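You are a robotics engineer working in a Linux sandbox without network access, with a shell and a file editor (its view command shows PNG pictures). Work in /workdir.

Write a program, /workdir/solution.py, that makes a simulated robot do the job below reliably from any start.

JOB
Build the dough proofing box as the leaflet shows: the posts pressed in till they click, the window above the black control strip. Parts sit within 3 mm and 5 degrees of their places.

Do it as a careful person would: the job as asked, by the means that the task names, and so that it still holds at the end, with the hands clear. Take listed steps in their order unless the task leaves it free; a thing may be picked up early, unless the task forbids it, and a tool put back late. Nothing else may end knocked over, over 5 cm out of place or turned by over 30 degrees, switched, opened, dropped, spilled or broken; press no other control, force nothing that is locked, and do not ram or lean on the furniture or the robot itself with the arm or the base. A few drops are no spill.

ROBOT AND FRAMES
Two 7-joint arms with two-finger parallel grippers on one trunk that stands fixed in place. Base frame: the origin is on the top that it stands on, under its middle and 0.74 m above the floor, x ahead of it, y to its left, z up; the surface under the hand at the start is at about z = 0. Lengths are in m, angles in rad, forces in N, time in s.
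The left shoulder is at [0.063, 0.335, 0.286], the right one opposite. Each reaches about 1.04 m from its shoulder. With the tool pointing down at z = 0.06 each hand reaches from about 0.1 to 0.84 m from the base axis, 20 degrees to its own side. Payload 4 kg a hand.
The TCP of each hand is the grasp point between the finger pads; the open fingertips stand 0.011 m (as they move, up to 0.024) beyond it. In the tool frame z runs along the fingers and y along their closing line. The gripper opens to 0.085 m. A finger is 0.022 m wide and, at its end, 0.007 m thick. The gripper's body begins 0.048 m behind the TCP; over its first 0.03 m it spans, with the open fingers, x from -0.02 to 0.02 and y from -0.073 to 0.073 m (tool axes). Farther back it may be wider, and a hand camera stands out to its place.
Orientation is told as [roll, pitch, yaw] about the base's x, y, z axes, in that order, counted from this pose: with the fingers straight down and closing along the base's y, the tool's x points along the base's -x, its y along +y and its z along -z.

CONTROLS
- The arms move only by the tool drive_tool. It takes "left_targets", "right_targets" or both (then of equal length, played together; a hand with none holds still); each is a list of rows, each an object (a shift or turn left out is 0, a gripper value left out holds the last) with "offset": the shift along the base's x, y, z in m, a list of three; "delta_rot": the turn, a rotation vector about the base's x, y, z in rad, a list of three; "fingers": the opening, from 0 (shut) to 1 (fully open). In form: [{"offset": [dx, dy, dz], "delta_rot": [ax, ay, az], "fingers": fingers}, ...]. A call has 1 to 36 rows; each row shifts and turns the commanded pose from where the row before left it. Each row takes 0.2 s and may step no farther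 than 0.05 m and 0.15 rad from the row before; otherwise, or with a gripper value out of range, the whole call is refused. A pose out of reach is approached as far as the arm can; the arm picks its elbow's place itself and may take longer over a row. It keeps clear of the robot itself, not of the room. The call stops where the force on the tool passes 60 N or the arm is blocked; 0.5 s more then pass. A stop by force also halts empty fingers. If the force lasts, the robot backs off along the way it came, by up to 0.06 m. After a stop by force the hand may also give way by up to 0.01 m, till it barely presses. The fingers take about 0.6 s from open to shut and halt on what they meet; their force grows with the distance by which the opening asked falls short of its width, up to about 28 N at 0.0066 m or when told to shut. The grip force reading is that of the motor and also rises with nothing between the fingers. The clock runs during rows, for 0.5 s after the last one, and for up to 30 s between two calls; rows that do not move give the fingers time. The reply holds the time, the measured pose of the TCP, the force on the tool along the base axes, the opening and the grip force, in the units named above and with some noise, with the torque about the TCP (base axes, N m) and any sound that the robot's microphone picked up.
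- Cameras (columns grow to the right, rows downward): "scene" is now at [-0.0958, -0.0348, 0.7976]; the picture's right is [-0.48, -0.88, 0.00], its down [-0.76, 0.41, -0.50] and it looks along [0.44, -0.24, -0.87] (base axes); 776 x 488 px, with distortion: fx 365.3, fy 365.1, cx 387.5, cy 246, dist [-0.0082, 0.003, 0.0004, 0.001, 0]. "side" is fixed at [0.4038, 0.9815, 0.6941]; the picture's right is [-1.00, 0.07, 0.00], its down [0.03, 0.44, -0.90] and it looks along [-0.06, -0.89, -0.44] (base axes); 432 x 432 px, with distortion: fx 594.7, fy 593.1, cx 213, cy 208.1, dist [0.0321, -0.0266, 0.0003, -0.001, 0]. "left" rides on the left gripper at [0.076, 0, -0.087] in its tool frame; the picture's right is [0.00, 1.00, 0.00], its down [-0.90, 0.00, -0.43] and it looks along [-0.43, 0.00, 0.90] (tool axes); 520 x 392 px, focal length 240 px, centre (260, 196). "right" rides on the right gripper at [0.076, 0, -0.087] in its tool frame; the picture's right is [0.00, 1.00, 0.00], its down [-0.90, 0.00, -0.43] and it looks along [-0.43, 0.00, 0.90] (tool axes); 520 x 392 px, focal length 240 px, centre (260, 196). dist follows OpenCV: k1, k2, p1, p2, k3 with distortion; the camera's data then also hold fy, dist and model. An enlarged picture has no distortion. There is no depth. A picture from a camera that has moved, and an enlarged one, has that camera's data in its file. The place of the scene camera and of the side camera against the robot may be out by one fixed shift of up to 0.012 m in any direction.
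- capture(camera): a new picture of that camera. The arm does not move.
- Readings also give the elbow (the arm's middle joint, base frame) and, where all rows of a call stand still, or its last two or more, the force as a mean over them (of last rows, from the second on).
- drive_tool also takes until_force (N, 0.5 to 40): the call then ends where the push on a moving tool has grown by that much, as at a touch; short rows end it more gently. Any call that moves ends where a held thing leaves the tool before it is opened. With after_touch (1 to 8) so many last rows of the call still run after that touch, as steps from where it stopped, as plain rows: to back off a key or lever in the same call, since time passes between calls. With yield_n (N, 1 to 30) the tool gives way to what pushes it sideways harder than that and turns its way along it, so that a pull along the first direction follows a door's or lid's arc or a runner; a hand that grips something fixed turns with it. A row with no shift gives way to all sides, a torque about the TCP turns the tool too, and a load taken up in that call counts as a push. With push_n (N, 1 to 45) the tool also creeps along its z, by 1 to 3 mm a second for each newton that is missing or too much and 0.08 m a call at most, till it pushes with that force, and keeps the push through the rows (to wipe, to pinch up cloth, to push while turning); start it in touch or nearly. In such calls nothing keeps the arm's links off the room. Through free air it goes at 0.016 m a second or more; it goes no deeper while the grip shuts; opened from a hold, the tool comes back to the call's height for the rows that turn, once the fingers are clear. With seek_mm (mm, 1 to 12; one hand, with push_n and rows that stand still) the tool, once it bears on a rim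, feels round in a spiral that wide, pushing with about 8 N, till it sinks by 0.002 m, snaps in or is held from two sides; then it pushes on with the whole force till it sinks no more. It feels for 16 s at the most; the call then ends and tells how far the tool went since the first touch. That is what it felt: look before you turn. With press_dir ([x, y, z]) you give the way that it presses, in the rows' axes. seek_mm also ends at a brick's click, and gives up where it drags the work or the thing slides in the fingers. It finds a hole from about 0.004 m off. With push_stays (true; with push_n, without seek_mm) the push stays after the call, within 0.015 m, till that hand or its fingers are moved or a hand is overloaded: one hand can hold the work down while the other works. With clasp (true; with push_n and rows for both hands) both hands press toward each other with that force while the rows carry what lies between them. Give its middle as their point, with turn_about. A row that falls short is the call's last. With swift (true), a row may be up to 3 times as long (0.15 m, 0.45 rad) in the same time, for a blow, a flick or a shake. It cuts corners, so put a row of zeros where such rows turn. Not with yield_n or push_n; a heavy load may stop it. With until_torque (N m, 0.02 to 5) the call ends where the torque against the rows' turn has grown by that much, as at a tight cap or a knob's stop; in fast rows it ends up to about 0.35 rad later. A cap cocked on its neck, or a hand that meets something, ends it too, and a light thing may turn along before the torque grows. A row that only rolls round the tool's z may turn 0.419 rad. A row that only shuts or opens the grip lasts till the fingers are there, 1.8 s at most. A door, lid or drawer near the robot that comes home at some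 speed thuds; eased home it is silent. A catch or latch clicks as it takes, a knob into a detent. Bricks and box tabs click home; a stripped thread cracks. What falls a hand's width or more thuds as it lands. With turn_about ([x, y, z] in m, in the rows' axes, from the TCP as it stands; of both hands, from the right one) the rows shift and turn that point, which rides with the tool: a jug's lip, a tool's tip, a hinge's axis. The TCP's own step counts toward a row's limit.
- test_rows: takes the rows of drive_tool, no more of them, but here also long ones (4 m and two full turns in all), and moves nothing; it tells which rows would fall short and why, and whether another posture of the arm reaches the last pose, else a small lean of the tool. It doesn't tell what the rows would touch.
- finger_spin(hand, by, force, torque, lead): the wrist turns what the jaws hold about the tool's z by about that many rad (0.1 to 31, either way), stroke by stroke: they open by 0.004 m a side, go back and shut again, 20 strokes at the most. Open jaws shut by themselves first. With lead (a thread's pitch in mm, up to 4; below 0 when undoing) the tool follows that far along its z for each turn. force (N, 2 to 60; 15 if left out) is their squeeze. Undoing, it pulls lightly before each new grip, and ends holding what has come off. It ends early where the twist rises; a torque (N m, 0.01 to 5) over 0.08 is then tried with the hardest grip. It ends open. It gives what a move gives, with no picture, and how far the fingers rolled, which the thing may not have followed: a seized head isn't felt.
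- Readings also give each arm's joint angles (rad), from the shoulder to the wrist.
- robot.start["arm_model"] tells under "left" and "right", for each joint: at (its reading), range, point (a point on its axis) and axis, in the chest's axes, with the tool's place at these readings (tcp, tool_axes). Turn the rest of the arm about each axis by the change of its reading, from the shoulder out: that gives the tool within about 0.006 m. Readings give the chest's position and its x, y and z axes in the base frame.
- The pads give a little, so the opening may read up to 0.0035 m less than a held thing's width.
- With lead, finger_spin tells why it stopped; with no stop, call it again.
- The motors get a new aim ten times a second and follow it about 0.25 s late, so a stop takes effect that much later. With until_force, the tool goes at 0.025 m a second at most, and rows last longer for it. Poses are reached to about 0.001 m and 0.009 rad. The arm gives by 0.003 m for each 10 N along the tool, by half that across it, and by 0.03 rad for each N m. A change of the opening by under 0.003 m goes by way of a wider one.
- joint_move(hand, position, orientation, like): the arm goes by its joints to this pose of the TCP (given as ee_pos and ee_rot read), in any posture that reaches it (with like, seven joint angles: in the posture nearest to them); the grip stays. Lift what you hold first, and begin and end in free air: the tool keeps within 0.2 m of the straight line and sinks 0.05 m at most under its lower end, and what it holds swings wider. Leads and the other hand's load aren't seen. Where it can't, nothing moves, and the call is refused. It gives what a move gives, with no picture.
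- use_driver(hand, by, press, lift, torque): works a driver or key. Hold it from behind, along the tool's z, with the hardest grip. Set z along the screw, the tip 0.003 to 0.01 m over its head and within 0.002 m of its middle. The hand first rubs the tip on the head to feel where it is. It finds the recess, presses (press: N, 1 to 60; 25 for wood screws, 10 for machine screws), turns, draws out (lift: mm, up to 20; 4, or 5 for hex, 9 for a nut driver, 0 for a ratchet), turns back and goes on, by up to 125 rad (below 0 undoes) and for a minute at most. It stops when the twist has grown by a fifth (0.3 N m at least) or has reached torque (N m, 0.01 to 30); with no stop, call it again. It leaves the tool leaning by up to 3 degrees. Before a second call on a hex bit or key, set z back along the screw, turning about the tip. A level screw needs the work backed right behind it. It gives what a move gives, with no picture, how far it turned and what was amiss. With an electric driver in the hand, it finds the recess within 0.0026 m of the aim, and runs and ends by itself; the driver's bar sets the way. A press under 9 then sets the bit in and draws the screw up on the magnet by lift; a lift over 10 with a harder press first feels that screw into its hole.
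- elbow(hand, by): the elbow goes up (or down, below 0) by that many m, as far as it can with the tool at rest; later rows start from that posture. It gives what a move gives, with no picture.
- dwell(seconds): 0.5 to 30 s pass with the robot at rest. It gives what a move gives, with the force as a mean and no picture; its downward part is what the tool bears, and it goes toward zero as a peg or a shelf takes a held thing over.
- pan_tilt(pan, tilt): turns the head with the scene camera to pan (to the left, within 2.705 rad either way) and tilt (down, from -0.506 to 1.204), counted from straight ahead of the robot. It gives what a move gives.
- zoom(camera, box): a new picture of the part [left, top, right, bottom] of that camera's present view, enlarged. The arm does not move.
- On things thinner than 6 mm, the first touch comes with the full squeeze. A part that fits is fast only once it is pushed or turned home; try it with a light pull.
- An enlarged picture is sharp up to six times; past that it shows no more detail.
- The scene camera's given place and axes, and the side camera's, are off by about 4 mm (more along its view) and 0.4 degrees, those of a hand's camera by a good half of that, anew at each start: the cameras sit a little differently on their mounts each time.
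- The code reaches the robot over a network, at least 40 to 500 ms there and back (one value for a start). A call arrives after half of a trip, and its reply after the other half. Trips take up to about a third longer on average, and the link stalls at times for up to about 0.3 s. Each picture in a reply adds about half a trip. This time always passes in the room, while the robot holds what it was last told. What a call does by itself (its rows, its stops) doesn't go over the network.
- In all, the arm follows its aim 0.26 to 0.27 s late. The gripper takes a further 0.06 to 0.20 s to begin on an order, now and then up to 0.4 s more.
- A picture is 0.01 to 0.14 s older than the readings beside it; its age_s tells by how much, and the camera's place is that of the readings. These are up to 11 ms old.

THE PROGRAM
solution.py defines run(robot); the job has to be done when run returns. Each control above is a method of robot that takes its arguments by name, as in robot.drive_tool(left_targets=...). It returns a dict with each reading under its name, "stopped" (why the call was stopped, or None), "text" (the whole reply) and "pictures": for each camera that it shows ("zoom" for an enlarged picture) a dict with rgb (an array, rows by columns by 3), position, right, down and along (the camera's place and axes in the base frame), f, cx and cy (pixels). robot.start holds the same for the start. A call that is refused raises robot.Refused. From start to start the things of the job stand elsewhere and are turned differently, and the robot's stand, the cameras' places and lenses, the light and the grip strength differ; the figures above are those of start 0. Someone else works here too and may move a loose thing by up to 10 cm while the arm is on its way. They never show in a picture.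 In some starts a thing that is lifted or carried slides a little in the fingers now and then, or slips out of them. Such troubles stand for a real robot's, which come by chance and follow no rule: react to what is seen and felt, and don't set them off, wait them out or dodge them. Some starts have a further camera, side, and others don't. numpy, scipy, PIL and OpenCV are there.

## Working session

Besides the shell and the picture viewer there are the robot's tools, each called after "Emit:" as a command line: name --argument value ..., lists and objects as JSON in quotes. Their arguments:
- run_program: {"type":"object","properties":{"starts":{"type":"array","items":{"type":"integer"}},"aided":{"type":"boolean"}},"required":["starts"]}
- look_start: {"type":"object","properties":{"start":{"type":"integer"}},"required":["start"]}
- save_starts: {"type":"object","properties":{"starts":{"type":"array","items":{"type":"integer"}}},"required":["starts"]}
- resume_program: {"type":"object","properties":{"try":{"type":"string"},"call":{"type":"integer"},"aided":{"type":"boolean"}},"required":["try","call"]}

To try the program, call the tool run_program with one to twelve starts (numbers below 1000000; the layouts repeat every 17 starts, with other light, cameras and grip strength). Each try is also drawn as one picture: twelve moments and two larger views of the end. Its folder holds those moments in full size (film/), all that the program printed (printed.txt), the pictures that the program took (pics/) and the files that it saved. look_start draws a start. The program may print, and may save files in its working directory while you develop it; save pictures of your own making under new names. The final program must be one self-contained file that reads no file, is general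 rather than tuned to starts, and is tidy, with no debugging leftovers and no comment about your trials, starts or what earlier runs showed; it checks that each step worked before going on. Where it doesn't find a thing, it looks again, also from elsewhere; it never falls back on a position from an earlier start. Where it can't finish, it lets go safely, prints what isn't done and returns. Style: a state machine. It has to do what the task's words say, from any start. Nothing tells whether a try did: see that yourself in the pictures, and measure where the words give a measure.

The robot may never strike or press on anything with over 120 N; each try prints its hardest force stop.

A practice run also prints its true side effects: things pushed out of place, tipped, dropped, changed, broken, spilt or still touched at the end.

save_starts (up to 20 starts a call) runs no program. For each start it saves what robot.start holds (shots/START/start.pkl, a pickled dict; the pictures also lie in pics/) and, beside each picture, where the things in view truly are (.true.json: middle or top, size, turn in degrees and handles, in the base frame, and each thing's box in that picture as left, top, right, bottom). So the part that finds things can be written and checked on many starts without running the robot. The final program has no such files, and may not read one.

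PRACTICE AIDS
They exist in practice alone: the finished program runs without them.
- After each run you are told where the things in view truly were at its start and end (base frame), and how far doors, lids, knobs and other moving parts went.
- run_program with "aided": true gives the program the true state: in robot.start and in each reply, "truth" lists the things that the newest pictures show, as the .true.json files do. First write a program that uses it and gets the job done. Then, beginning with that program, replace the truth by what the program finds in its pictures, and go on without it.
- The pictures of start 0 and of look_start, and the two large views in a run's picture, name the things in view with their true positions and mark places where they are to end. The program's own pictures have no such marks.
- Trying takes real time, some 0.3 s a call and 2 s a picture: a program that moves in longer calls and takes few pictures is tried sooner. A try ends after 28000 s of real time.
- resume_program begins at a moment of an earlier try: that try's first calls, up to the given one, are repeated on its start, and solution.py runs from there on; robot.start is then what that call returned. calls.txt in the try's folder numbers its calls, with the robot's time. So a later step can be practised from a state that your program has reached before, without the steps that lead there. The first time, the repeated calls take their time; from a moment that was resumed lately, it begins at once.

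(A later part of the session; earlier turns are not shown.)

```bash
cd /workdir; cat src/5_world.py
```

```text
# ---------------------------------------------------------------- what is where

STANDS = {"post stand": POST_STAND_SIZE, "panel stand": PANEL_STAND_SIZE}


class Eyes:
    """The cameras, with the corrections found for their mounts."""

    def __init__(self, link, arms):
        self.link, self.arms = link, arms
        self.whole = dict(link.readings["pictures"])
        self.mounts = {camera: np.zeros(6) for camera in ("scene", *arms)}
        self.taken_from = {side: arm.pose for side, arm in arms.items()}
        self.calibrated = set()

    def view(self, camera, shot, close=False):
        """The picture with the robot's own body hidden; if what matters is close to a hand, only its gripper."""
        boxes = MAST[:1]
        for side, arm in self.arms.items():
            own = side == camera
            boxes = boxes + arm.links()[:2 if own else None] + arm.gripper()[:-1 if own else None]
        return View(shot, self.mounts[camera]).hide(self.arms[camera].gripper()[:-1] if close else boxes)

    def look(self, camera, boxes=(), close=False):
        """A new picture, enlarged on the boxes if any are given."""
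        if boxes:
            aim = View(self.whole[camera], self.mounts[camera])
            points = np.concatenate([shell(box, 1) for box in boxes])
            if camera in self.arms:
                points = apply(self.taken_from[camera] @ inverse(self.arms[camera].pose), points)
            size = np.array(aim.hidden.shape[::-1])
            pixels = np.clip(aim.project(points), 0, size)
            half = size / 2 * max((np.ptp(pixels, axis=0) / size).max(), 1 / 6)
            if half[0] < 0.45 * size[0]:
                middle = np.clip((pixels.min(0) + pixels.max(0)) / 2, half, size - half)
                box = np.round([*(middle - half), *(middle + half)]).astype(int).tolist()
                return self.view(camera, self.link.call("zoom", camera=camera, box=box)["pictures"]["zoom"], close)
        shot = self.link.call("capture", camera=camera)["pictures"][camera]
        if camera == "scene":
            self.whole[camera] = shot
        return self.view(camera, shot, close)

    def glances(self):
        """The head's view as it stands, then turned to either side."""
        yield self.view("scene", self.whole["scene"])
        pan, tilt = self.link.readings["head pan, tilt"]
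        for turn in (-0.3, 0.3, 0):
            self.link.call("pan_tilt", pan=pan + turn, tilt=tilt)
            yield self.look("scene")


class World:
    """Where the table, the base, the stands and the parts are, and how to find them in a view."""

    def __init__(self, arms):
        self.arms = arms
        self.parts = parts_in_order()
        self.where = {}
        self.leaflets = []

    def pose(self, part):
        return (self.arms[part.holder].pose if part.holder in self.arms else self.where[part.holder]) @ part.offset

    def on(self, holder):
        return [part for part in self.parts if part.holder == holder]

    def boxes(self, thing, pad=0.0):
        """The boxes of a thing that has been found and of the parts on it."""
        size = {"base": BASE_SIZE, **STANDS}.get(thing)
        return ([block(self.where[thing], size, pad)] if size else []) + self.part_boxes(self.on(thing), pad)

    def part_boxes(self, parts, pad=0.0):
        return [block(self.pose(part), part.kind.size, pad) for part in parts
                if part.holder in self.where or part.holder in self.arms]

    def solids(self, skip=None):
        """The things on the table but for one part, closely boxed."""
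        sizes = [("base", (*BASE_SIZE[:2], BASE_TOP)), ("post stand", POST_STAND_SIZE),
                 ("panel stand", (*PANEL_STAND_SIZE[:2], SLOT_FLOOR)), ("panel stand", RIBS_SIZE)]
        return [block(self.where[thing], size) for thing, size in sizes] + [
            box for part in self.parts if part is not skip and part.holder in self.where
            for box in solid(part.kind, self.pose(part))]

    def room(self):
        """The walls, the leaflets and the robot's mast."""
        table = self.where["table"]
        walls = [Box(table @ frame(0.5, 1), np.array([0.5, 3, 3])), Box(table @ frame(0, -0.5), np.array([3, 0.5, 3]))]
        return walls + MAST + self.leaflet_boxes()

    def leaflet_boxes(self):
        return [Box(leaflet_board(pose) @ frame(0, LEAFLET_LENGTH / 2, -0.08),
                    np.array([LEAFLET_WIDTH / 2, LEAFLET_LENGTH / 2, 0.08])) for pose in self.leaflets]

    def unknown(self):
        """The box in which anything may stand: beyond the stands, or all over the table till they are found."""
        known = all(stand in self.where for stand in STANDS)
        edge_y = max(self.where[stand][1, 3] for stand in STANDS) + 0.15 if known else -2
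        return Box(frame(0, edge_y + 2), np.array([2, 2, 0.18 if known else 0.28]))

    def loose(self):
        """All that lies on the table, roughly boxed. Once its posts stand, the base counts as a closed box."""
        closed = [block(self.where["base"], (*BASE_SIZE[:2], POST_TOP))] if self.posts_stand() else []
        return [box for thing in self.where for box in self.boxes(thing)] + closed + [self.unknown()]

    def posts_stand(self):
        return all(part.holder == "base" for part in self.parts if part.kind is POST)

    def on_table(self, points):
        """Whether the points lie well within the table's front edge."""
        return apply(inverse(self.where["table"]), points)[..., 0] > 0.02 - TABLE_DEPTH

    def table_places(self, step, yaws):
        places = grid(np.arange(0.02 - TABLE_DEPTH, -0.02, step), np.arange(0.03, 1.6, step), 0, yaws)
        places[:, :3] = apply(self.where["table"], places[:, :3])
        return places

    def find_room(self, view):
        """Finds the table's corner between the two walls, and the leaflets that stand on it."""
        corners = grid(np.arange(0.55, 0.9, 0.02), np.arange(-1.5, -0.35, 0.02), 0, spread(0.12, 7))
        self.where["table"], score = search(view, table_cues, corners, 0.02, 0.04)
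        places = self.table_places(0.012, spread(0.4, 9) - np.pi / 2)
        places = places[places[:, 0] > self.where["table"][0, 3] - 0.4]
        self.leaflets = []
        for _ in range(2):
            pose, leaflet_score = search(view, leaflet_cues, places, 0.012, 0.1)
            if leaflet_score > 0.45:
                self.leaflets.append(pose)
                places = places[np.linalg.norm(places[:, :2] - pose[:2, 3], axis=1) > LEAFLET_WIDTH]
        return score > 0.2

    def looks(self, thing):
        """A thing's cues, the steps in place and in turn to search it by, and its edge model."""
        parts = self.on(thing)
        if thing == "base":
            posts = [moved(lambda eye: post_edges(eye, BASE_TOP - SOCKET_FLOOR), part.offset)
                     for part in parts if part.kind is POST]
            return corner_cues if self.posts_stand() else base_cues, 0.008, 0.1, joined(base_edges, *posts)
        if thing == "post stand":
            return post_stand_cues([part.offset[0, 3] for part in parts]), 0.008, 0.1, top_edges(POST_STAND_SIZE, LIGHT)
        if thing == "panel stand":
            white = [(part.offset[1, 3], part.kind.size[0]) for part in parts if part.name != "window"]
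            return panel_stand_cues(white), 0.008, 0.1, top_edges((*PANEL_STAND_SIZE[:2], SLOT_FLOOR), LIGHT)
        kind = parts[0].kind
        return *{PAN: (pan_cues, 0.007, 0.2), RACK: (rack_cues, 0.007, 0.1), LID: (lid_cues, 0.01, 0.12)}[kind], kind.edges

    def find(self, thing, view, reach=None):
        """Searches the view for a thing: within reach of where it was, or all over the table."""
        cues, step, turn, _ = self.looks(thing)
        last = self.where.get(thing)
        if reach:
            offsets = np.arange(-reach, reach + step, step)
            yaws = np.arange(-1, 1, turn / np.pi * 2) * np.pi / 2 if reach > 0.05 else spread(3 * turn, 7)
            places = station(last)[:4] + grid(offsets, offsets, 0, yaws)
        else:
            heading = -np.pi / 2 if last is None else station(last)[3]
            places = self.table_places(step, heading + np.arange(-np.pi / 2, np.pi / 2, turn))
        ignored = self.part_boxes([part for part in self.parts if part.holder in self.arms], 0.003)
        if not reach and (thing in self.where or thing not in STANDS):
            ignored += [box for other in self.where if other not in (thing, "table") for box in self.boxes(other)]
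        pose, score = search(view.without(ignored), cues, places, step, turn)
        found = score > (0.35 if reach else 0.55)
        if found:
            self.where[thing] = pose
            if thing == "base":
                self.face_strip(view)
        return found

    def face_strip(self, view):
        """Turns the base's frame round if the view shows the black strip on the other side."""
        places = station(self.where["base"])[:4] + grid(0, 0, 0, (0, np.pi))
        scores = match(view, strip_cues(), {LIGHT: view.layer(LIGHT, 0)}, places, 0)
        if scores[1] > max(scores[0], 0.3) and not self.on("base"):
            self.where["base"] = frame(*places[1])
        return scores.max() > 0.3

    def screens(self, thing):
        """The boxes that may screen a thing's own edges."""
        ribs = [block(self.where[thing] @ frame(y=slot), RIB_SIZE) for slot in PANEL_SLOTS if thing == "panel stand"]
        own = [part for part in self.on("base") if part.kind is POST and thing == "base"]
        others = [part for part in self.parts if part.name != thing and part not in own]
        return ribs + self.part_boxes(own, -0.002) + self.part_boxes(others, 0.002)

    def measure(self, thing, view, doubt=0.01):
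        """Fits a thing's edges in the view, starting from where it is thought to be, give or take the doubt."""
        last = self.where[thing]
        result = fit([view], self.looks(thing)[3], lambda v, _: last @ frame(*v),
                     (doubt, doubt, 0.001 if view.calibrated else 0.005, 6 * doubt),
                     (0.008, 0.005, 0.003, 0.002)[view.calibrated:], self.screens(thing))
        return result._replace(pose=result.pose @ frame(z=-result.values[2]))

    def track(self, thing, view):
        """Brings a thing's pose up to date from a close view, wherever in it the thing is now."""
        last = self.where[thing]
        fits = [self.measure(thing, view)]
        for reach in (0.025, 0.15):
            if self.find(thing, view, reach):
                fits.append(self.measure(thing, view))
                self.where[thing] = last
            sound = [result for result in fits
                     if result.support > 0.7 and result.weakest > 0.3 and result.count >= (80 if thing == "base" else 15)]
            if any(result.support > 0.8 for result in sound):
                break
        if sound:
            self.where[thing] = max(sound, key=lambda result: result.support * result.count).pose
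        return bool(sound)

    def note_shove(self, views):
        """Brings the base's pose up to date if wide views show that it has been shoved."""
        last = self.where["base"]
        if any(self.track("base", view) for view in views) and np.less(gap(last, self.where["base"]), (0.003, 0.025)).all():
            self.where["base"] = last

    def track_held(self, part, view):
        """Brings up to date how a part sits in the fingers. Tells whether the view shows it there at all."""
        hand, last = self.arms[part.holder].pose, self.pose(part)
        spin = 0.05 if part.kind is LID else 0.005

        def fits(starts, prior, reaches):
            return [fit([view], part.kind.edges, lambda v, _: start @ frame(*v) @ part.offset, prior, reaches)
                    for start in starts]

        prior = (0.003, 0.0003, 0.003, spin, 0.04, 0.005) if part.astray else (0.001, 0.0003, 0.002, spin, 0.005, 0.005)
        slid = max(fits(frame(z=-np.arange(-0.004, 0.03, 0.004)) @ hand, prior, (0.003, 0.0015, 0.0008)),
                   key=lambda result: result.support + 0.1 * result.weakest - 6 * gap(result.pose, last)[0])
        if slid.support > 0.68 and slid.weakest > 0.25:
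            part.offset = inverse(hand) @ slid.pose
            return True
        if not part.kind.slender:
            askew = max(fits(hand @ np.concatenate([frame(spread(0.06, 13)), frame(pitch=spread(1, 21))]),
                             (0.005, 0.001, 0.005, 2 * spin, 0.1, 0.02), (0.008, 0.004, 0.0015, 0.0008)),
                        key=lambda result: result.count * result.support * result.weakest)
            if askew.support > max(0.7, slid.support) + 0.05 and askew.weakest > 0.5 and askew.count > slid.count:
                part.offset, part.grip = inverse(hand) @ askew.pose, inverse(askew.pose) @ hand
                return True
        return slid.weakest > 0.2

    def slip_of(self, part, view):
        """How far a held panel that faces the camera is from where it is thought to be: along, up and turned."""
        kind, pose = part.kind, self.pose(part)
        pivot, foot = frame(*part.grip[:3, 3]), inverse(kind.centre)
        slips = grid(spread(0.025, 11), 0, spread(0.03, 13) - 0.005, 0, spread(0.7, 29))
        poses = pose @ pivot @ frame(*slips.T) @ inverse(pivot)
        merit = likeness([Sketch(view, self.solids(part), kind.shape)], kind.shape, poses, 0.004)
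        best = max((fit([view], kind.edges, lambda v, _: start @ frame(*v) @ foot,
                        (0.004, 0.01, 0.004, 0.01, 0.04, 0.01), (0.006, 0.003, 0.0015))
                    for start in distinct(poses @ kind.centre, merit, slips * [1, 1, 1, 1, 0.08], 0.008, 6)),
                   key=lambda result: result.count)
        sound = best.support > 0.72 and best.count > 80
        return station(inverse(pose @ kind.centre) @ best.pose @ kind.centre)[::2] if sound else None

    def fit_loose(self, part, views, pose, reaches):
        """Fits a part's edges in the views, free in all six ways, starting from this pose."""
        kind = part.kind
        return fit(views, loose_post_edges if kind is POST else kind.edges,
                   lambda v, _: pose @ kind.centre @ frame(*v) @ inverse(kind.centre),
                   (0.005, 0.005, 0.005, 0.1, 0.1, 0.1), reaches, self.solids(part))

    def plausible(self, part, poses):
        """Which of the poses a part may have come to rest in: over the table, not on a leaflet or where another one is."""
        kind = part.kind
        centres = (poses @ kind.centre)[:, :3, 3]
        good = apply(poses, shell(block(np.eye(4), kind.size), 1))[..., 2].min(1) > (-0.03 if kind is LID else -0.006)
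        good &= kind.slender | (tilt(poses) < 1.3)
        for pictured in self.leaflet_boxes():
            good &= distance(pictured, centres) > 0.025
        for other in self.parts:
            if other is not part and (other.kind is kind or {kind, other.kind} == {*PANELS}):
                good &= distance(block(self.pose(other), other.kind.size), centres) > 0.008
        return good

    def spot(self, part, views):
        """Searches the views for a part in any pose. Gives the likeliest poses, best first."""
        kind, last = part.kind, self.pose(part)
        sketches = [Sketch(view, self.solids(part), kind.shape) for view in views]
        poses = hunches(sketches, kind.shape)
        poses = poses[self.plausible(part, poses)]
        poses = distinct(poses, likeness(sketches, kind.shape, poses, 0.004), (poses @ kind.centre)[:, :3, 3], 0.008, 8)
        sunk = [raised(last, height - last[2, 3]) for height in (SLOT_FLOOR, part.seats[0][2, 3])]
        fits = [self.fit_loose(part, views, pose, (0.006, 0.003, 0.0015)) for pose in (*poses, *sunk)]
        poses, support = (np.array([getattr(result, name) for result in fits]) for name in ("pose", "support"))
        beds = [TABLE_TOP, *self.solids(part), *self.room(), *[arm.links()[0] for arm in self.arms.values()]]
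        room = room_left(beds, beads(solid(kind, np.eye(4)), 0.012), poses)
        resting = (room < 0.008) & (room > -0.002 - min(kind.entry - part.seats[0][2, 3], 0.018))
        merit = likeness(sketches, kind.shape, poses, 0.002) * support * resting * self.plausible(part, poses)
        good = merit > max(0.08, 0.6 * merit.max())
        return distinct(poses[good], merit[good], (poses[good] @ kind.centre)[:, :3, 3], 0.02, 3)

    def confirm(self, part, views, pose):
        """Fits a part in enlarged views, and notes its pose if they bear it out."""
        kind = part.kind
        if kind is POST:
            pose = self.fit_loose(part, views, pose, (0.004, 0.002)).pose
            pose = max((pose, pose @ kind.upended), key=lambda pose: groove_contrast(views, pose))
        result = self.fit_loose(part, views, pose, (0.004, 0.002, 0.001))
        good = result.support > 0.55 and result.count > 100
        if good:
            self.set_loose(part, result.pose)
        return good

    def set_loose(self, part, pose):
        """Notes that a part lies by itself in this pose."""
        flat = part.kind.laid_flat(pose)
        shift, turn = gap(pose @ part.kind.centre, flat @ part.kind.centre)
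        level = shift < 0.0025 and turn < 0.05
        self.where[part.name] = flat if level else pose
        part.holder, part.offset, part.astray = part.name, np.eye(4), part.kind.slender or not level

    def free_seats(self, part):
        """The poses in the base's frame in which the part may end."""
        taken = [other.offset for other in self.on("base") if other.kind is part.kind and other is not part]
        return np.array([seat @ frame(yaw=turn) for seat in part.seats for turn in part.kind.turns
                         if all(gap(seat, other)[0] > 0.02 for other in taken)])

    def seat_under(self, part):
        """The free seat on which a loose part sits, or None."""
        poses = inverse(self.where["base"]) @ self.pose(part) @ part.kind.flips
        poses[:, 2, 3] = np.maximum(poses[:, 2, 3], part.seats[0][2, 3])
        seats = [seat for seat in self.free_seats(part) for pose in poses if np.less(gap(seat, pose), (0.003, 0.07)).all()]
        return seats[0] if seats else None
```

```bash
cd /workdir; cat src/6_planner.py
```

```text
# ---------------------------------------------------------------- planning

# Poses of the hand in the part's frame: reach as the fingers shut, grip once they hold it (and it is turned upright).
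Fetch = namedtuple("Fetch", "cost arm reach grip")
Scoop = namedtuple("Scoop", "cost arm reach grip")
Meeting = namedtuple("Meeting", "cost arm reach grip giver_pose")
Raising = namedtuple("Raising", "cost arm grip hinge backstop")
Drag = namedtuple("Drag", "cost arm start shift")
NO_PLAN = Fetch(np.inf, None, None, None)
HAND_OVER = 12      # what it costs to pass a part to the other hand
HANDS_APART = 0.012
BACK_OFF = 0.055    # how far behind a slanting grip the hand comes down
# As a flat panel is tipped up: its slope, and how far the fingers that lift it lean back.
TIPPING = np.array([(0, 0), (0.08, 0), (0.25, 0), (0.45, 0), (0.65, 0.1), (0.85, 0.2), (1, 0.3), (1.15, 0.45), (1.33, 0.72)])


def cheapest(plans):
    return min([NO_PLAN, *plans], key=lambda plan: plan.cost)


def least(costs):
    """The lowest cost and its index along each axis."""
    return costs.min(), *np.unravel_index(np.argmin(costs), costs.shape)


def end_on(kind):
    """What turns a grip on a panel's top into one on its end."""
    return kind.centre @ frame(pitch=np.pi / 2) @ frame(z=kind.size[0] / 2 - PANEL_HEIGHT)


def grips_on(kind, freedom):
    """Poses of the hand in a part's frame, and how awkward each is. Freedom 0 gives the plain ones, 2 all."""
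    yaws = np.arange(kind.headings) * 2 * np.pi / kind.headings
    if freedom == 2 and kind is POST:
        height, yaw, lean, back = grid((0.125, 0.11, 0.09, 0.065, 0.04, 0.015), yaws, spread(2.4, 19),
                                       (0, 0.008, 0.016, 0.02, 0.024, 0.028)).T
        grips = frame(0, 0, height, yaw, lean) @ frame(z=back)
        awkward = 25 * (kind.grip_height - height) + 150 * back
    else:
        offsets = (0, kind.offsets, kind.offsets + (-0.03, 0.03, -0.045, 0.045) * (kind in PANELS))[freedom]
        offset, yaw, lean = grid(offsets, yaws, (0, spread(0.45, 7), spread(0.9, 7))[freedom]).T
        grips = frame(offset, 0, kind.grip_height + 0.008 * np.abs(lean), yaw, lean)
        awkward = 40 * np.abs(offset) + 0.5 * np.abs(np.sin(yaw)) * (kind is POST)
    awkward = awkward + 4 * np.abs(lean) + 3 * np.maximum(np.sin(lean), 0)
    if freedom == 2 and kind in PANELS:
        grips, awkward = np.concatenate([grips, end_on(kind) @ grips]), np.tile(awkward, 2)
    clear = room_left(solid(kind, np.eye(4)), PALM_BALLS, grips) > 0.003
    return grips[clear], awkward[clear]


def scoops_on(kind):
    """Grips on a panel that begin askew, with one finger slipped under its edge: reaches, grips and awkwardness."""
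    depth, roll, offset, yaw, lean = grid((0.015, 0.021, 0.028), (*both(0.3), *both(0.55), *both(0.8), *both(1)),
                                          spread(0.048, 7), (0, np.pi), spread(0.8, 7)).T
    grips = frame(offset, 0, -depth, yaw, lean) @ frame(z=finger_length(0))
    reaches = frame(z=PANEL_HEIGHT, roll=roll) @ frame(y=-0.011 * np.sign(roll)) @ grips
    awkward = 1 + 40 * np.abs(offset) + 6 * np.abs(lean) + 6 * roll ** 4 + 0.1 / (depth - 0.008)
    clear = room_left(solid(kind, np.eye(4)), hand_balls(kind.gape), reaches) > 0.001
    edges = np.array([np.eye(4), end_on(kind)])[:, None]
    reaches, grips = ((edges @ poses[clear]).reshape(-1, 4, 4) for poses in (reaches, raised(grips, PANEL_HEIGHT)))
    return reaches, grips, np.tile(awkward[clear], 2)


def grip_balls(kind):
    """Balls that enclose a hand as it comes up to a part and shuts on it."""
    return np.concatenate([hand_balls(kind.gape), hand_balls(kind.width), PALM_BALLS + [0, 0, BACK_OFF, 0]])


def hands_apart(kind, grips, others):
    """Whether a second hand has room, at each of the other grips, beside one at each of the first."""
    balls = hand_balls(kind.width), hand_balls(kind.gape)
    return np.array([ball_gap(*balls, inverse(grip) @ others) > HANDS_APART for grip in grips])


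def fingertip(point, lean, heading):
    """The pose of a shut hand, its wrist leaning toward y, whose fingertips have their edge toward -y at the point."""
    return rigid(point, (-lean, 0, 0)) @ frame(0, 0.006, finger_length(0), heading)


class Hinge(namedtuple("Hinge", "pose width heading")):
    """The edge that a flat panel is tipped up about: its frame has y toward the edge that is lifted."""

    def lifter(self, slope, lean, beyond=0.0):
        """The pose of the hand whose shut fingers press on the lifted edge."""
        return self.pose @ fingertip(apply(frame(roll=slope), (0, self.width + beyond, 0.0005)), lean, self.heading)

    def catcher(self):
        """The pose of the hand that grips the lifted edge."""
        return self.pose @ frame(roll=1.2) @ frame(y=self.width - 0.0085, roll=-np.pi / 2) @ frame(yaw=self.heading)

    def backstops(self):
        """Poses of the hand whose shut fingers keep the panel from sliding."""
        return np.array([self.pose @ frame(0, -0.014, 0, turn) @ fingertip((0, 0, 0), -lean, heading)
                         for turn, lean, heading in grid(spread(0.6, 3), (0.5, 0.65, 0.8), (0, np.pi))])


class Planner:
    """Weighs the ways to do a step by what they ask of the arms. A way that is shut costs infinity."""

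    def __init__(self, world, eyes):
        self.world, self.eyes, self.arms = world, eyes, list(world.arms.values())
        self.at_rest = {}       # each arm's boxes when it is parked
        self.parked = set()
        self.failed = []        # arms and the poses at which they have failed with this part

    def bounds(self, arm):
        """What an arm has to keep clear of while the other one is parked."""
        return self.world.room() + arm.links()[:1] + self.at_rest[arm.other.side]

    def handicap(self, arm):
        return 0.7 * (arm.side in self.parked) + 5 * (arm.side not in self.eyes.calibrated)

    def effort(self, arm, part, poses, balls, rise, bounds=None):
        """What it costs an arm to come down to each pose, with these balls clear of all but the part."""
        hands, solids = poses.reshape(-1, 4, 4), self.world.solids(part) + [self.world.unknown()]
        cost = np.full(len(hands), np.inf)
        live = np.flatnonzero((tilt(hands) < 1.75) & (room_left([TABLE_TOP], balls, hands) > -0.001))
        free = room_left(solids + [TABLE_TOP], balls, hands[live])
        live, free = live[free > -0.001], free[free > -0.001]
        if len(live):
            cost[live] = arm.rate(station(hands[live]), bounds or self.bounds(arm), rise, solids)
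            cost[live] += 3 * np.maximum(1 - free / 0.003, 0)
        for other, pose in self.failed:
            apart = np.linalg.norm((hands - pose)[:, :3] * [1.5, 1.5, 1.5, 25], axis=(1, 2))
            cost += (other is arm) * (0.5 + 3 * np.exp(-apart ** 2))
        return cost.reshape(poses.shape[:-2])

    def crowding(self, part, poses, boxes):
        """What it costs to hold a part in each pose, by how near it comes to the room, the things and these boxes."""
        room = room_left(self.world.room() + self.world.loose() + boxes, beads(solid(part.kind, np.eye(4)), 0.04), poses)
        return np.where(room < 0.015, np.inf, 100 * np.maximum(0.05 - room, 0))

    def parking(self, arm):
        """The pose of a hand out to its own side, high over the table."""
        swing, radius = grid(np.linspace(-0.2, 1.3, 7), (0.27, 0.34)).T
        azimuth = arm.outward * swing
        poses = frame(*arm.shoulder, 0.36, azimuth) @ frame(radius)
        walls = [padded(box, 0.03) for box in self.world.room()[:2]]
        return poses[np.argmin(arm.rate(station(poses), walls) - swing)]

    def vantage(self, arm, point, height, heading=None):
        """The cost and the pose of the hand that best shows a point from this height."""
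        yaw, pitch = grid(np.arange(-np.pi, np.pi, np.pi / 8), (0, -0.25, -0.5)).T
        turns = frame(yaw=yaw, pitch=pitch)[:, :3, :3]
        sight = turns @ [-0.2, 0, -1]
        eyes = point + sight * (height / sight[:, 2:])
        stations = np.column_stack([eyes - turns @ CAMERA, yaw, pitch, 0 * yaw])
        turn = np.abs(wrap(yaw - (station(arm.pose)[3] if heading is None else heading)))
        cost = arm.rate(stations, self.bounds(arm)) + turn * (0.3 if heading is None else 2) - pitch
        return cost.min(), frame(*stations[np.argmin(cost)])

    def tour(self, arm, point, height):
        """The poses, as far as the arm reaches them, from which it sees a point from five sides."""
        azimuth = np.arctan2(*(point[:2] - arm.shoulder)[::-1])
        sides = np.array([(-1.2, -1, 0), (-0.6, 0, -1), (0, 0, 0), (0.6, 0, 1), (1.2, 1, 0)]) * [1, height / 4, height / 4]
        stops = [self.vantage(arm, apply(frame(*point, azimuth), (ahead, aside, 0)), height, azimuth + turn)
                 for turn, ahead, aside in sides[::-1 if wrap(station(arm.pose)[3] - azimuth) > 0 else 1]]
        return [pose for cost, pose in stops if np.isfinite(cost)]

    def viewer(self, point, height):
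        """The arm that is best placed to look at a point."""
        return min(self.arms, key=lambda arm: min(self.vantage(arm, point, height)[0], 99) + self.handicap(arm)
                   + 5 * len(self.world.on(arm.side)) + 8 * np.linalg.norm(arm.shoulder - point[:2]))

    def seatings(self, arm, part, grips):
        """What it costs an arm to set the part on each free seat with each grip."""
        kind, seats = part.kind, self.world.where["base"] @ self.world.free_seats(part)
        return self.effort(arm, part, seats[:, None] @ grips, grip_balls(kind), min(kind.rise, 0.16) - 0.02)

    def onward(self, arm, part, grips):
        """What it costs to bring a part, held by each of the grips, to a seat: by this hand or by way of the other."""
        cost = self.seatings(arm, part, grips).min(0)
        if part.kind.slender and part.astray:
            plain, awkward = grips_on(part.kind, 1)
            taking = self.seatings(arm.other, part, plain).min(0) + awkward
            takers = part.kind.flips[:, None] @ plain[np.argsort(taking)[:4]]
            at_once = hands_apart(part.kind, grips, takers).any((1, 2))
            cost = np.minimum(cost, HAND_OVER + np.minimum(np.where(at_once, taking.min(), np.inf), 2 * HAND_OVER))
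        return cost

    def picks(self, plan, part, pose, reaches, grips, awkward):
        """For each arm, the best of these grips on a part in this pose, as a plan of the given type."""
        kind, reaches = part.kind, part.kind.flips[:, None] @ reaches
        for arm in self.arms:
            efforts = self.effort(arm, part, pose @ reaches, grip_balls(kind), kind.rise)
            live = np.isfinite(efforts).any(0)
            if live.any():
                cost, flip, index = least(efforts[:, live] + awkward[live] + self.onward(arm, part, grips[live]))
                yield plan(cost + self.handicap(arm), arm, reaches[flip, live][index], grips[live][index])

    def fetch(self, part, pose):
        """The best way to grip a part in this pose. Where a plain grip does well, no other is tried."""
        best = NO_PLAN
        for freedom, enough in enumerate((3.5, 12, 6)):
            grips, awkward = grips_on(part.kind, freedom)
            best = cheapest([best, *self.picks(Fetch, part, pose, grips, grips, awkward)])
            if best.cost < enough:
                return best
        if part.kind in PANELS and part.holder == part.name:
            return cheapest([best, *self.picks(Scoop, part, pose, *scoops_on(part.kind))])
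        return best

    def raising(self, part, pose):
        """The best way to tip up a panel that lies flat: one hand stops an edge, the other lifts the opposite one."""
        kind, shut, plans = part.kind, hand_balls(0), []
        top = frame(z=kind.grip_height)
        for (turn, width, grip), arm in itertools.product(
                [(np.pi / 2, PANEL_HEIGHT, top), (0, kind.size[0], end_on(kind) @ top)], self.arms):
            onward = self.onward(arm, part, grip[None])[0]
            for side, heading in grid((0, np.pi), (0, np.pi)):
                yaw = np.arctan2(pose[1, 0], pose[0, 0]) + turn + side - np.pi / 2
                hinge = Hinge(frame(*(pose @ kind.centre)[:2, 3], 0, yaw) @ frame(y=-width / 2), width, heading)
                lifts = raised(np.array([hinge.lifter(0, 0, 0.01), *[hinge.lifter(*step) for step in TIPPING[4::2]],
                                         hinge.catcher()]), 0.004)
                backstops = raised(hinge.backstops(), 0.004)
                stops = self.effort(arm.other, part, backstops, shut, 0.1, self.world.room() + arm.other.links()[:1])
                for index in np.argsort(stops)[:3]:
                    fingertips = np.array([backstops[index], lifts[0]])[:, :3, 3]
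                    if np.isfinite(stops[index]) and self.world.on_table(fingertips).all():
                        bounds = self.world.room() + arm.links()[:1] + arm.other.body_at(backstops[index])
                        efforts = self.effort(arm, part, lifts, shut, 0.06, bounds)
                        cost = 5 + onward + stops[index] + efforts.mean() + efforts.max()
                        plans.append(Raising(cost, arm, grip, hinge, raised(backstops[index], -0.004)))
        return cheapest(plans)

    def take(self, part, pose):
        """The best way to get a part in this pose into a hand."""
        flat = part.kind in PANELS and gap(pose, part.kind.laid_flat(pose))[0] < 1e-4
        return self.raising(part, pose) if flat else self.fetch(part, pose)

    def way_up(self, arm, part):
        """The shift that lifts a gripped part, and takes it off a wall or a column that it lies close beside."""
        sideways = 0.04 * frame(yaw=np.arange(8) * np.pi / 4)[:, :3, 0]
        shifts = np.vstack([np.zeros(3), sideways]) + [0, 0, 0.035]
        room = room_left(self.bounds(arm), beads(solid(part.kind, self.world.pose(part)), 0.02), frame(*shifts.T))
        in_stand = part.kind.slender and not part.astray
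        return shifts[0 if in_stand or room[0] > 0.015 else np.argmax(room)]

    def showing(self, arm, part):
        """Two poses of the hand that hold a panel upright in one place, with either face to the head's camera."""
        view = View(self.eyes.whole["scene"], self.eyes.mounts["scene"])
        x, y, z, turn = grid((0.28, 0.35, 0.42, 0.49), arm.shoulder[1] + spread(0.32, 9), (0.2, 0.26), spread(0.4, 3)).T
        places = frame(x, y, z, np.arctan2(y - view.eye[1], x - view.eye[0]) + turn + np.c_[both(np.pi / 2)])
        hands, corners = places @ inverse(part.offset), apply(places[0], shell(block(np.eye(4), part.kind.size), 0.06))
        off_centre = np.abs(view.project(corners) / view.centre - 1).max((1, 2))
        cost = self.effort(arm, part, hands, grip_balls(part.kind), 0.02).sum(0) + self.crowding(part, places[0], [])
        cost += np.where(off_centre < 0.85, 2 * np.abs(turn) + 3 * np.hypot(x - arm.pose[0, 3], y - arm.pose[1, 3]), np.inf)
        best = np.argsort(cost)[:30]
        for index in best:
            links = [padded(box, 0.01) for hand in hands[:, index] for box in arm.body_at(hand)[:4]]
            screened = first_hit(view.eye, corners[index] - view.eye, links + self.at_rest[arm.other.side])
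            cost[index] += 20 * np.isfinite(screened).mean()
        index = best[np.argmin(cost[best])]
        return sorted(hands[:, index], key=lambda hand: gap(hand, arm.pose)[1]) if np.isfinite(cost[index]) else []

    def slides(self, part):
        """The shifts by which a part can slide over the table without shoving anything, and the room where each ends."""
        world = self.world
        shifts = grid(spread(0.3, 25), spread(0.3, 25), 0)
        points = shell(block(world.pose(part), part.kind.size), 0.014)
        footprint = points * [1, 1, 0] + [0, 0, 0.004]
        shifts = shifts[world.on_table(footprint + shifts[:, None]).all(1)]
        boxes = world.solids(part) + world.room() + [world.unknown()] + [arm.links()[0] for arm in self.arms]
        for box in boxes:
            moving = points if distance(box, footprint).min() < -0.003 else footprint
            gaps = distance(box, moving + np.linspace(0, 1, 9)[:, None, None, None] * shifts[:, None]).min(2)
            shifts = shifts[(gaps > np.minimum(gaps[0], 0.008) - 0.0015).all(0)]
        return shifts, np.min([distance(box, footprint + shifts[:, None]).min(1) for box in boxes], 0)

    def meeting(self, part):
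        """The best way to pass a held part to the other hand."""
        kind, giver = part.kind, self.world.arms[part.holder]
        taker, plans = giver.other, []
        grips, awkward = grips_on(kind, 2)
        apart = hands_apart(kind, part.grip[None], kind.flips[:, None] @ grips)[0]
        live = np.argsort(np.where(apart.any(0), awkward, np.inf))[:150]
        costs = np.where(apart[:, live], awkward[live] + self.onward(taker, part, grips[live]), np.inf)
        x, y, z, turn, spin = grid((0.32, 0.42, 0.52), spread(0.12, 3), (0.36, 0.42), spread(0.5, 3),
                                   np.arange(12) * np.pi / 6).T
        lines = frame(x, y, z, turn, roll=-giver.outward * np.pi / 2) @ frame(yaw=spin)
        for flip, index in zip(*np.unravel_index(np.argsort(costs, axis=None)[:8], costs.shape)):
            hands = np.array([part.grip, kind.flips[flip] @ grips[live[index]]])
            poses = lines @ inverse(rod(*apply(hands[::-1], [(0, 0, 0.12)])[:, 0], 0).pose)
            cost = costs[flip, index] + 10 * z + self.crowding(part, poses, [TABLE_TOP])
            for arm, hand in zip((giver, taker), hands):
                bounds = self.world.room() + self.world.loose() + [arm.links()[0], arm.other.links()[0]]
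                cost += self.effort(arm, part, poses @ hand, grip_balls(kind), 0.03, bounds)
            plans.append(Meeting(cost.min(), taker, hands[1], grips[live[index]], poses[np.argmin(cost)] @ part.grip))
        return cheapest(plans)

    def drag(self, part):
        """The best way to slide a part that can't be taken to where it can, or else toward the open middle."""
        kind, pose = part.kind, self.world.pose(part)
        shifts, room = self.slides(part)
        length = np.linalg.norm(shifts, axis=1)
        merit = 5 * np.minimum(room, 0.07) - np.linalg.norm(((pose @ kind.centre)[:3, 3] + shifts)[:, :2] - (0.4, 0), axis=1)
        point = apply(pose @ kind.centre, {LID: (0.06, 0, -0.008), RACK: (0, SLATS[2], 0.015)}.get(kind, (0, 0, 0)))
        starts = frame(*point, *grid(np.arange(8) * np.pi / 4, spread(0.4, 3)).T) @ frame(z=finger_length(0) + 0.008)
        plans = []
        for index in distinct(np.arange(len(shifts)), merit - 0.3 * length, shifts, 0.06, 10):
            rest = self.take(part, frame(*shifts[index]) @ kind.laid_flat(pose)).cost if room[index] > 0.005 else np.inf
            if np.isinf(rest) and merit[index] > merit[np.argmin(length)] + 0.02:
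                rest = 70 - 20 * merit[index]
            for arm in self.arms if np.isfinite(rest) else ():
                ends = frame(*np.outer((0, 0.5, 1), shifts[index]).T)[:, None] @ starts
                cost, start = least(self.effort(arm, part, ends, hand_balls(0), 0.06).max(0) + 4 * tilt(starts))
                plans.append(Drag(8 + cost + rest + 10 * length[index], arm, starts[start], shifts[index]))
        return cheapest(plans)

    def clearing(self, arm, part):
        """The pose of the hand that sets its part down where the table is clear."""
        places = self.world.table_places(0.06, np.arange(4) * np.pi / 2)
        room = np.min([distance(box, places[:, :3]) for box in self.world.loose() + self.bounds(arm)], 0)
        poses = frame(*places.T) @ part.grip
        cost = self.effort(arm, part, poses, grip_balls(part.kind), 0.1) - 100 * np.minimum(room, 0.15)
        cost += self.crowding(part, frame(*places.T), [arm.links()[0]])
        if np.isinf(cost.min()):
            raise Trouble(f"there is no place to set the {part.name} down")
        return poses[np.argmin(cost + 10 * np.linalg.norm(places[:, :2] - (0.4, 0), axis=1))]
```

```bash
cd /workdir; sed -n 1,310p src/7_builder.py
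```

```text
# ---------------------------------------------------------------- the state machine

LIGHT_TOUCH, FIRM_TOUCH = 3.0, 7.0
HOVER = 0.006
MOST_TRIES = 16
NUDGES = np.array([(0, 0), (0, 0), (1, 0), (-1, 0), (0, 1), (0, -1)]) * 0.002


class Builder:
    """Each state is a method that does one step, checks it and gives the next state."""

    def __init__(self, robot):
        self.link = Link(robot)
        self.arms = {side: Arm(self.link, side) for side in ("left", "right")}
        self.arms["left"].other, self.arms["right"].other = self.arms["right"], self.arms["left"]
        self.eyes = Eyes(self.link, self.arms)
        self.world = World(self.arms)
        self.planner = Planner(self.world, self.eyes)
        self.todo = list(self.world.parts)
        self.plan, self.place, self.aim = NO_PLAN, None, None
        self.tries = 0          # with this part
        self.setbacks = 0       # with this hold on it
        self.misses = 0         # at this seat
        self.nudge = np.zeros(2)
        self.unsure = False     # it was taken from where it fell, so it may sit askew or have shoved the base
        self.home = False       # it was heard or felt to be on its seat

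    def run(self, state):
        while state:
            try:
                state = state()
            except Trouble as trouble:
                print(f"Trouble: {trouble}")
                if state in (self.give_up, self.finish):
                    state = self.finish if state == self.give_up else None
                elif isinstance(trouble, Stuck) or state == self.survey:
                    state = self.give_up
                else:
                    state = self.lost if isinstance(trouble, Dropped) else self.recover
        print("Not done: " + ", ".join(part.name for part in self.todo) if self.todo else "The proofing box is built.")

    @property
    def part(self):
        return self.todo[0]

    @property
    def arm(self):
        return self.arms.get(self.part.holder, self.plan.arm)

    def spend_try(self):
        self.tries += 1
        if self.tries > MOST_TRIES:
            raise Stuck(f"too many tries with the {self.part.name}")

    # ------------------------------------------------------------ moving

    def travel(self, arm, goal, fingers=None, alone=True):
        """Takes a hand, and what it holds, to a pose by a clear way; if alone, once the other one is parked."""
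        world = self.world
        if alone:
            self.make_way(arm)
        self.planner.parked.discard(arm.side)
        self.aim = (arm, goal)
        held = world.on(arm.side)
        load = beads([block(part.offset, part.kind.size) for part in held], 0.03) + [0, 0, 0, 0.01]
        lowest = 0.065 - (load[:, :3] @ goal[2, :3]).min() if held else 0.2
        fixed = world.room() + arm.links()[:1] + arm.other.body() + world.part_boxes(world.on(arm.other.side))
        loose = world.loose() + [TABLE_TOP]
        if not held:
            arm.relax(fixed + loose)
        stopped = arm.drive(arm.route(station(goal), fixed, loose, load, lowest), pace=0.8 if held else 1.0, fingers=fingers)
        if held:
            self.check_hold()
        if stopped or gap(arm.pose, goal)[0] > 0.015:
            raise Trouble(f"the {arm.side} arm didn't arrive ({stopped})")
        if not held:
            arm.relax(fixed + loose)

    def park(self, arm):
        if arm.side not in self.planner.parked:
            self.travel(arm, self.planner.parking(arm), alone=False)
            self.planner.parked.add(arm.side)
            self.planner.at_rest[arm.side] = arm.body()

    def make_way(self, arm):
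        """Parks the other arm; where this one is in its way, this one first."""
        try:
            self.park(arm.other)
        except Trouble:
            self.park(arm)
            self.park(arm.other)

    def holds(self, arm):
        """Whether the fingers stand as far apart as the part is thick."""
        width = self.part.kind.width
        return abs(arm.reading("opening") - width) < min(0.006, 0.6 * width)

    def check_hold(self):
        if not self.holds(self.arm):
            raise Dropped(f"the {self.part.name} has left the fingers")

    def close_on(self, arm, reach, askew=False):
        """Brings the open fingers around the part and shuts them. Backs off if they don't hold it."""
        target, ready = self.world.pose(self.part) @ reach, arm.pose
        self.aim = (arm, target)
        arm.move(target, until_force=FIRM_TOUCH)
        if gap(arm.pose, target)[0] < 0.004:
            arm.settle(target)
            arm.set_fingers(0)
            if self.holds(arm) or askew and PANEL_THICKNESS < arm.reading("opening") < 0.025:
                return True
            arm.set_fingers(self.part.kind.gape)
        arm.move(ready, pace=0.5)
        self.planner.failed.append(self.aim)
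        return False

    def take_over(self, arm, grip, target):
        """Notes that a hand holds the part. Its fingers centre the part, but leave any miss along them."""
        x, _, z, _, pitch, _ = station(inverse(arm.pose) @ target)
        self.world.where.pop(self.part.name, None)
        self.setbacks, self.unsure = 0, self.part.astray
        self.part.holder, self.part.offset, self.part.grip = arm.side, frame(x, 0, z, 0, pitch) @ inverse(grip), grip

    def draw_back(self, arm, rise):
        """Draws the fingers off what they were around, then lifts the hand."""
        clear = arm.pose @ frame(z=0.04)
        arm.drive([station(clear), station(raised(clear, rise))], pace=0.7)

    # ------------------------------------------------------------ looking

    def lookout_points(self, near):
        """Points all over the table, nearest to this one first."""
        points = apply(self.world.where["table"], grid((-0.55, -0.27), np.arange(0.25, 1.3, 0.33), 0))
        return sorted(points, key=lambda point: np.linalg.norm(point - near))

    def lookouts(self, near):
        """Views of the table: by the head, then by the hands."""
        yield self.eyes.look("scene")
        for point in self.lookout_points(near):
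            arm = self.planner.viewer(point, 0.46)
            cost, pose = self.planner.vantage(arm, point, 0.46)
            if np.isfinite(cost):
                self.travel(arm, pose)
                yield self.eyes.look(arm.side)

    def find(self, things, near):
        """Searches the table for things that stand as they were set out. Gives those that it doesn't find."""
        for view in self.lookouts(near):
            things = [thing for thing in things if not self.world.find(thing, view)]
            if not things:
                break
        return things

    def look_around(self, arm, point, height, boxes=()):
        """Views of a point from several sides, enlarged on the boxes if any are given."""
        views = []
        for pose in self.planner.tour(arm, point, height):
            self.travel(arm, pose, FULL_OPENING)
            self.link.call("dwell", seconds=0.5)
            views.append(self.eyes.look(arm.side, boxes))
        return views

    def sees_base(self):
        """Looks at the base from above, and tells whether it is found near where it is thought to be."""
        point = self.world.where["base"][:3, 3]
        arm = self.planner.viewer(point, 0.42)
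        self.travel(arm, self.planner.vantage(arm, point, 0.42)[1])
        return self.world.track("base", self.eyes.look(arm.side, self.world.boxes("base", 0.05)))

    def review_base(self):
        """Brings the base's pose up to date, wherever on the table it is now."""
        last = self.world.where["base"]
        if not self.sees_base() and (self.find(["base"], last[:3, 3]) or not self.sees_base()):
            self.world.where["base"] = last

    def calibrate_on(self, arm, thing):
        """Looks at a thing from several sides, to find both it and how this hand's camera sits on its mount."""
        world = self.world
        views = self.look_around(arm, world.where[thing][:3, 3] + [0, 0, BASE_TOP], 0.3, world.boxes(thing, 0.03))
        if len(views) < 4 or sum(world.track(thing, view) for view in views) < 3:
            return False
        if thing == "base" and not any([world.face_strip(view) for view in views]):
            return False

        def mounted(values, view):
            view.remount(values[3:])
            return world.where[thing] @ frame(values[0], values[1], 0, values[2])

        result = fit(views, world.looks(thing)[3], mounted, [0.01, 0.01, 0.1] + [0.003] * 3 + [0.005] * 3,
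                     (0.012, 0.008, 0.004, 0.002, 0.001), world.screens(thing))
        if result.support > 0.8:
            world.where[thing], self.eyes.mounts[arm.side] = result.pose, result.values[3:]
            self.eyes.calibrated.add(arm.side)
        return result.support > 0.8

    def measure_hold(self):
        """Looks how the part sits in the fingers, and tells whether it is seen there. A panel shows only its edge."""
        part = self.part
        boxes = [block(raised(self.world.pose(part), -drop), part.kind.size, 0.012) for drop in (0, 0.02)]
        return part.kind in PANELS or self.world.track_held(part, self.eyes.look(self.arm.side, boxes, close=True))

    def hand_at_seat(self):
        """The pose of the hand that puts the held part on its seat."""
        return self.world.where["base"] @ self.place @ frame(*self.nudge) @ inverse(self.part.offset)

    def height_over_seat(self):
        return self.world.pose(self.part)[2, 3] - self.place[2, 3]

    # ------------------------------------------------------------ states: getting ready

    def survey(self):
        """Finds the walls, clears the head's view and finds every thing of the job."""
        if not any(self.world.find_room(view) for view in self.eyes.glances()):
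            raise Stuck("can't make out the table")
        for arm in self.arms.values():
            self.park(arm)
        self.world.find_room(self.eyes.look("scene"))
        missing = self.find(["base", *STANDS, "lid", "rack", "pan"], apply(self.world.where["table"], (-0.5, 0.2, 0)))
        if missing:
            raise Stuck(f"can't find: {', '.join(missing)}")
        return self.calibrate

    def calibrate(self):
        """Calibrates each hand's camera on the base or, where it can't, on another thing."""
        for arm in self.arms.values():
            for thing in ("base", "lid", "post stand"):
                if arm.side not in self.eyes.calibrated:
                    self.calibrate_on(arm, thing)
        if not self.eyes.calibrated:
            raise Trouble("the base isn't where it was")
        return self.choose

    # ------------------------------------------------------------ states: taking a part

    def choose(self):
        """Picks the way to get the next part into a hand."""
        if not self.todo:
            return self.finish
        self.spend_try()
        part = self.part
        self.plan = self.planner.take(part, self.world.pose(part))
        if self.plan.cost > 30 and part.holder == part.name:
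            self.plan = cheapest([self.plan, self.planner.drag(part)])
        if self.plan is NO_PLAN:
            raise Stuck(f"no arm can take the {part.name} to its seat")
        return {Fetch: self.approach, Scoop: self.scoop, Raising: self.back_up, Drag: self.drag}[type(self.plan)]

    def approach(self):
        """Brings the open hand up to the part. One that stands as it was set out has to be seen there twice."""
        part, arm, world = self.part, self.arm, self.world
        kind, grip = part.kind, self.plan.reach
        if part.astray:
            self.travel(arm, world.pose(part) @ grip @ frame(z=BACK_OFF), kind.gape)
            return self.grip
        proud = kind.size[2] - kind.grip_height
        self.travel(arm, raised(world.pose(part) @ grip, kind.look_height), kind.gape)
        for step, leeway, unseen in ((raised(grip, proud + 0.04), 0.035, self.search),
                                     (grip @ frame(z=proud + 0.032), 0.008, self.choose)):
            expected = world.pose(part)
            if not world.track(part.holder, self.eyes.look(arm.side, world.boxes(part.holder, 0.03))):
                return unseen
            if np.greater(gap(world.pose(part), expected), (leeway, 7 * leeway)).any():
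                return self.choose
            arm.move(world.pose(part) @ step)
        return self.grip

    def grip(self):
        """Shuts the fingers on the part."""
        part, arm = self.part, self.arm
        if not self.close_on(arm, self.plan.reach):
            return self.locate if part.astray or len(self.planner.failed) > 1 else self.choose
        self.take_over(arm, self.plan.grip, self.world.pose(part) @ self.plan.reach)
        return self.lift

    def lift(self):
        """Lifts the part clear. A flat one that can't be made out in the fingers is put back, the first few times."""
        part, arm = self.part, self.arm
        arm.move(frame(*self.planner.way_up(arm, part)) @ arm.pose, pace=0.25)
        self.check_hold()
        return self.carry if part.kind.slender or self.measure_hold() or self.tries > 3 else self.let_go

    # ------------------------------------------------------------ states: seating a part

    def carry(self):
        """Takes the part over the seat that suits its grip best, unless the other hand does better."""
        part, arm = self.part, self.arm
        cost, index, _ = least(self.planner.seatings(arm, part, part.grip[None]))
        if part.kind.slender and cost > HAND_OVER:
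            meeting = self.planner.meeting(part)
            if meeting.cost + HAND_OVER < cost:
                self.plan = meeting
                return self.hand_over
        if self.unsure:
            return self.inspect
        if np.isinf(cost):
            raise Trouble(f"the {arm.side} arm can't take the {part.name} to its seat")
        self.place, self.misses, self.nudge = self.world.free_seats(part)[index], 0, np.zeros(2)
        self.travel(arm, raised(self.hand_at_seat(), max(part.kind.entry + 0.034, 0.1) - self.place[2, 3]))
        return self.align

    def inspect(self):
        """Looks where the base is, and shows both faces of a panel to the head to see how it sits in the fingers."""
        part, arm, world = self.part, self.arm, self.world
        self.unsure, slips = False, []
        self.review_base()
        for pose in self.planner.showing(arm, part) if part.kind in PANELS else ():
            self.travel(arm, pose)
            self.link.call("dwell", seconds=0.5)
```

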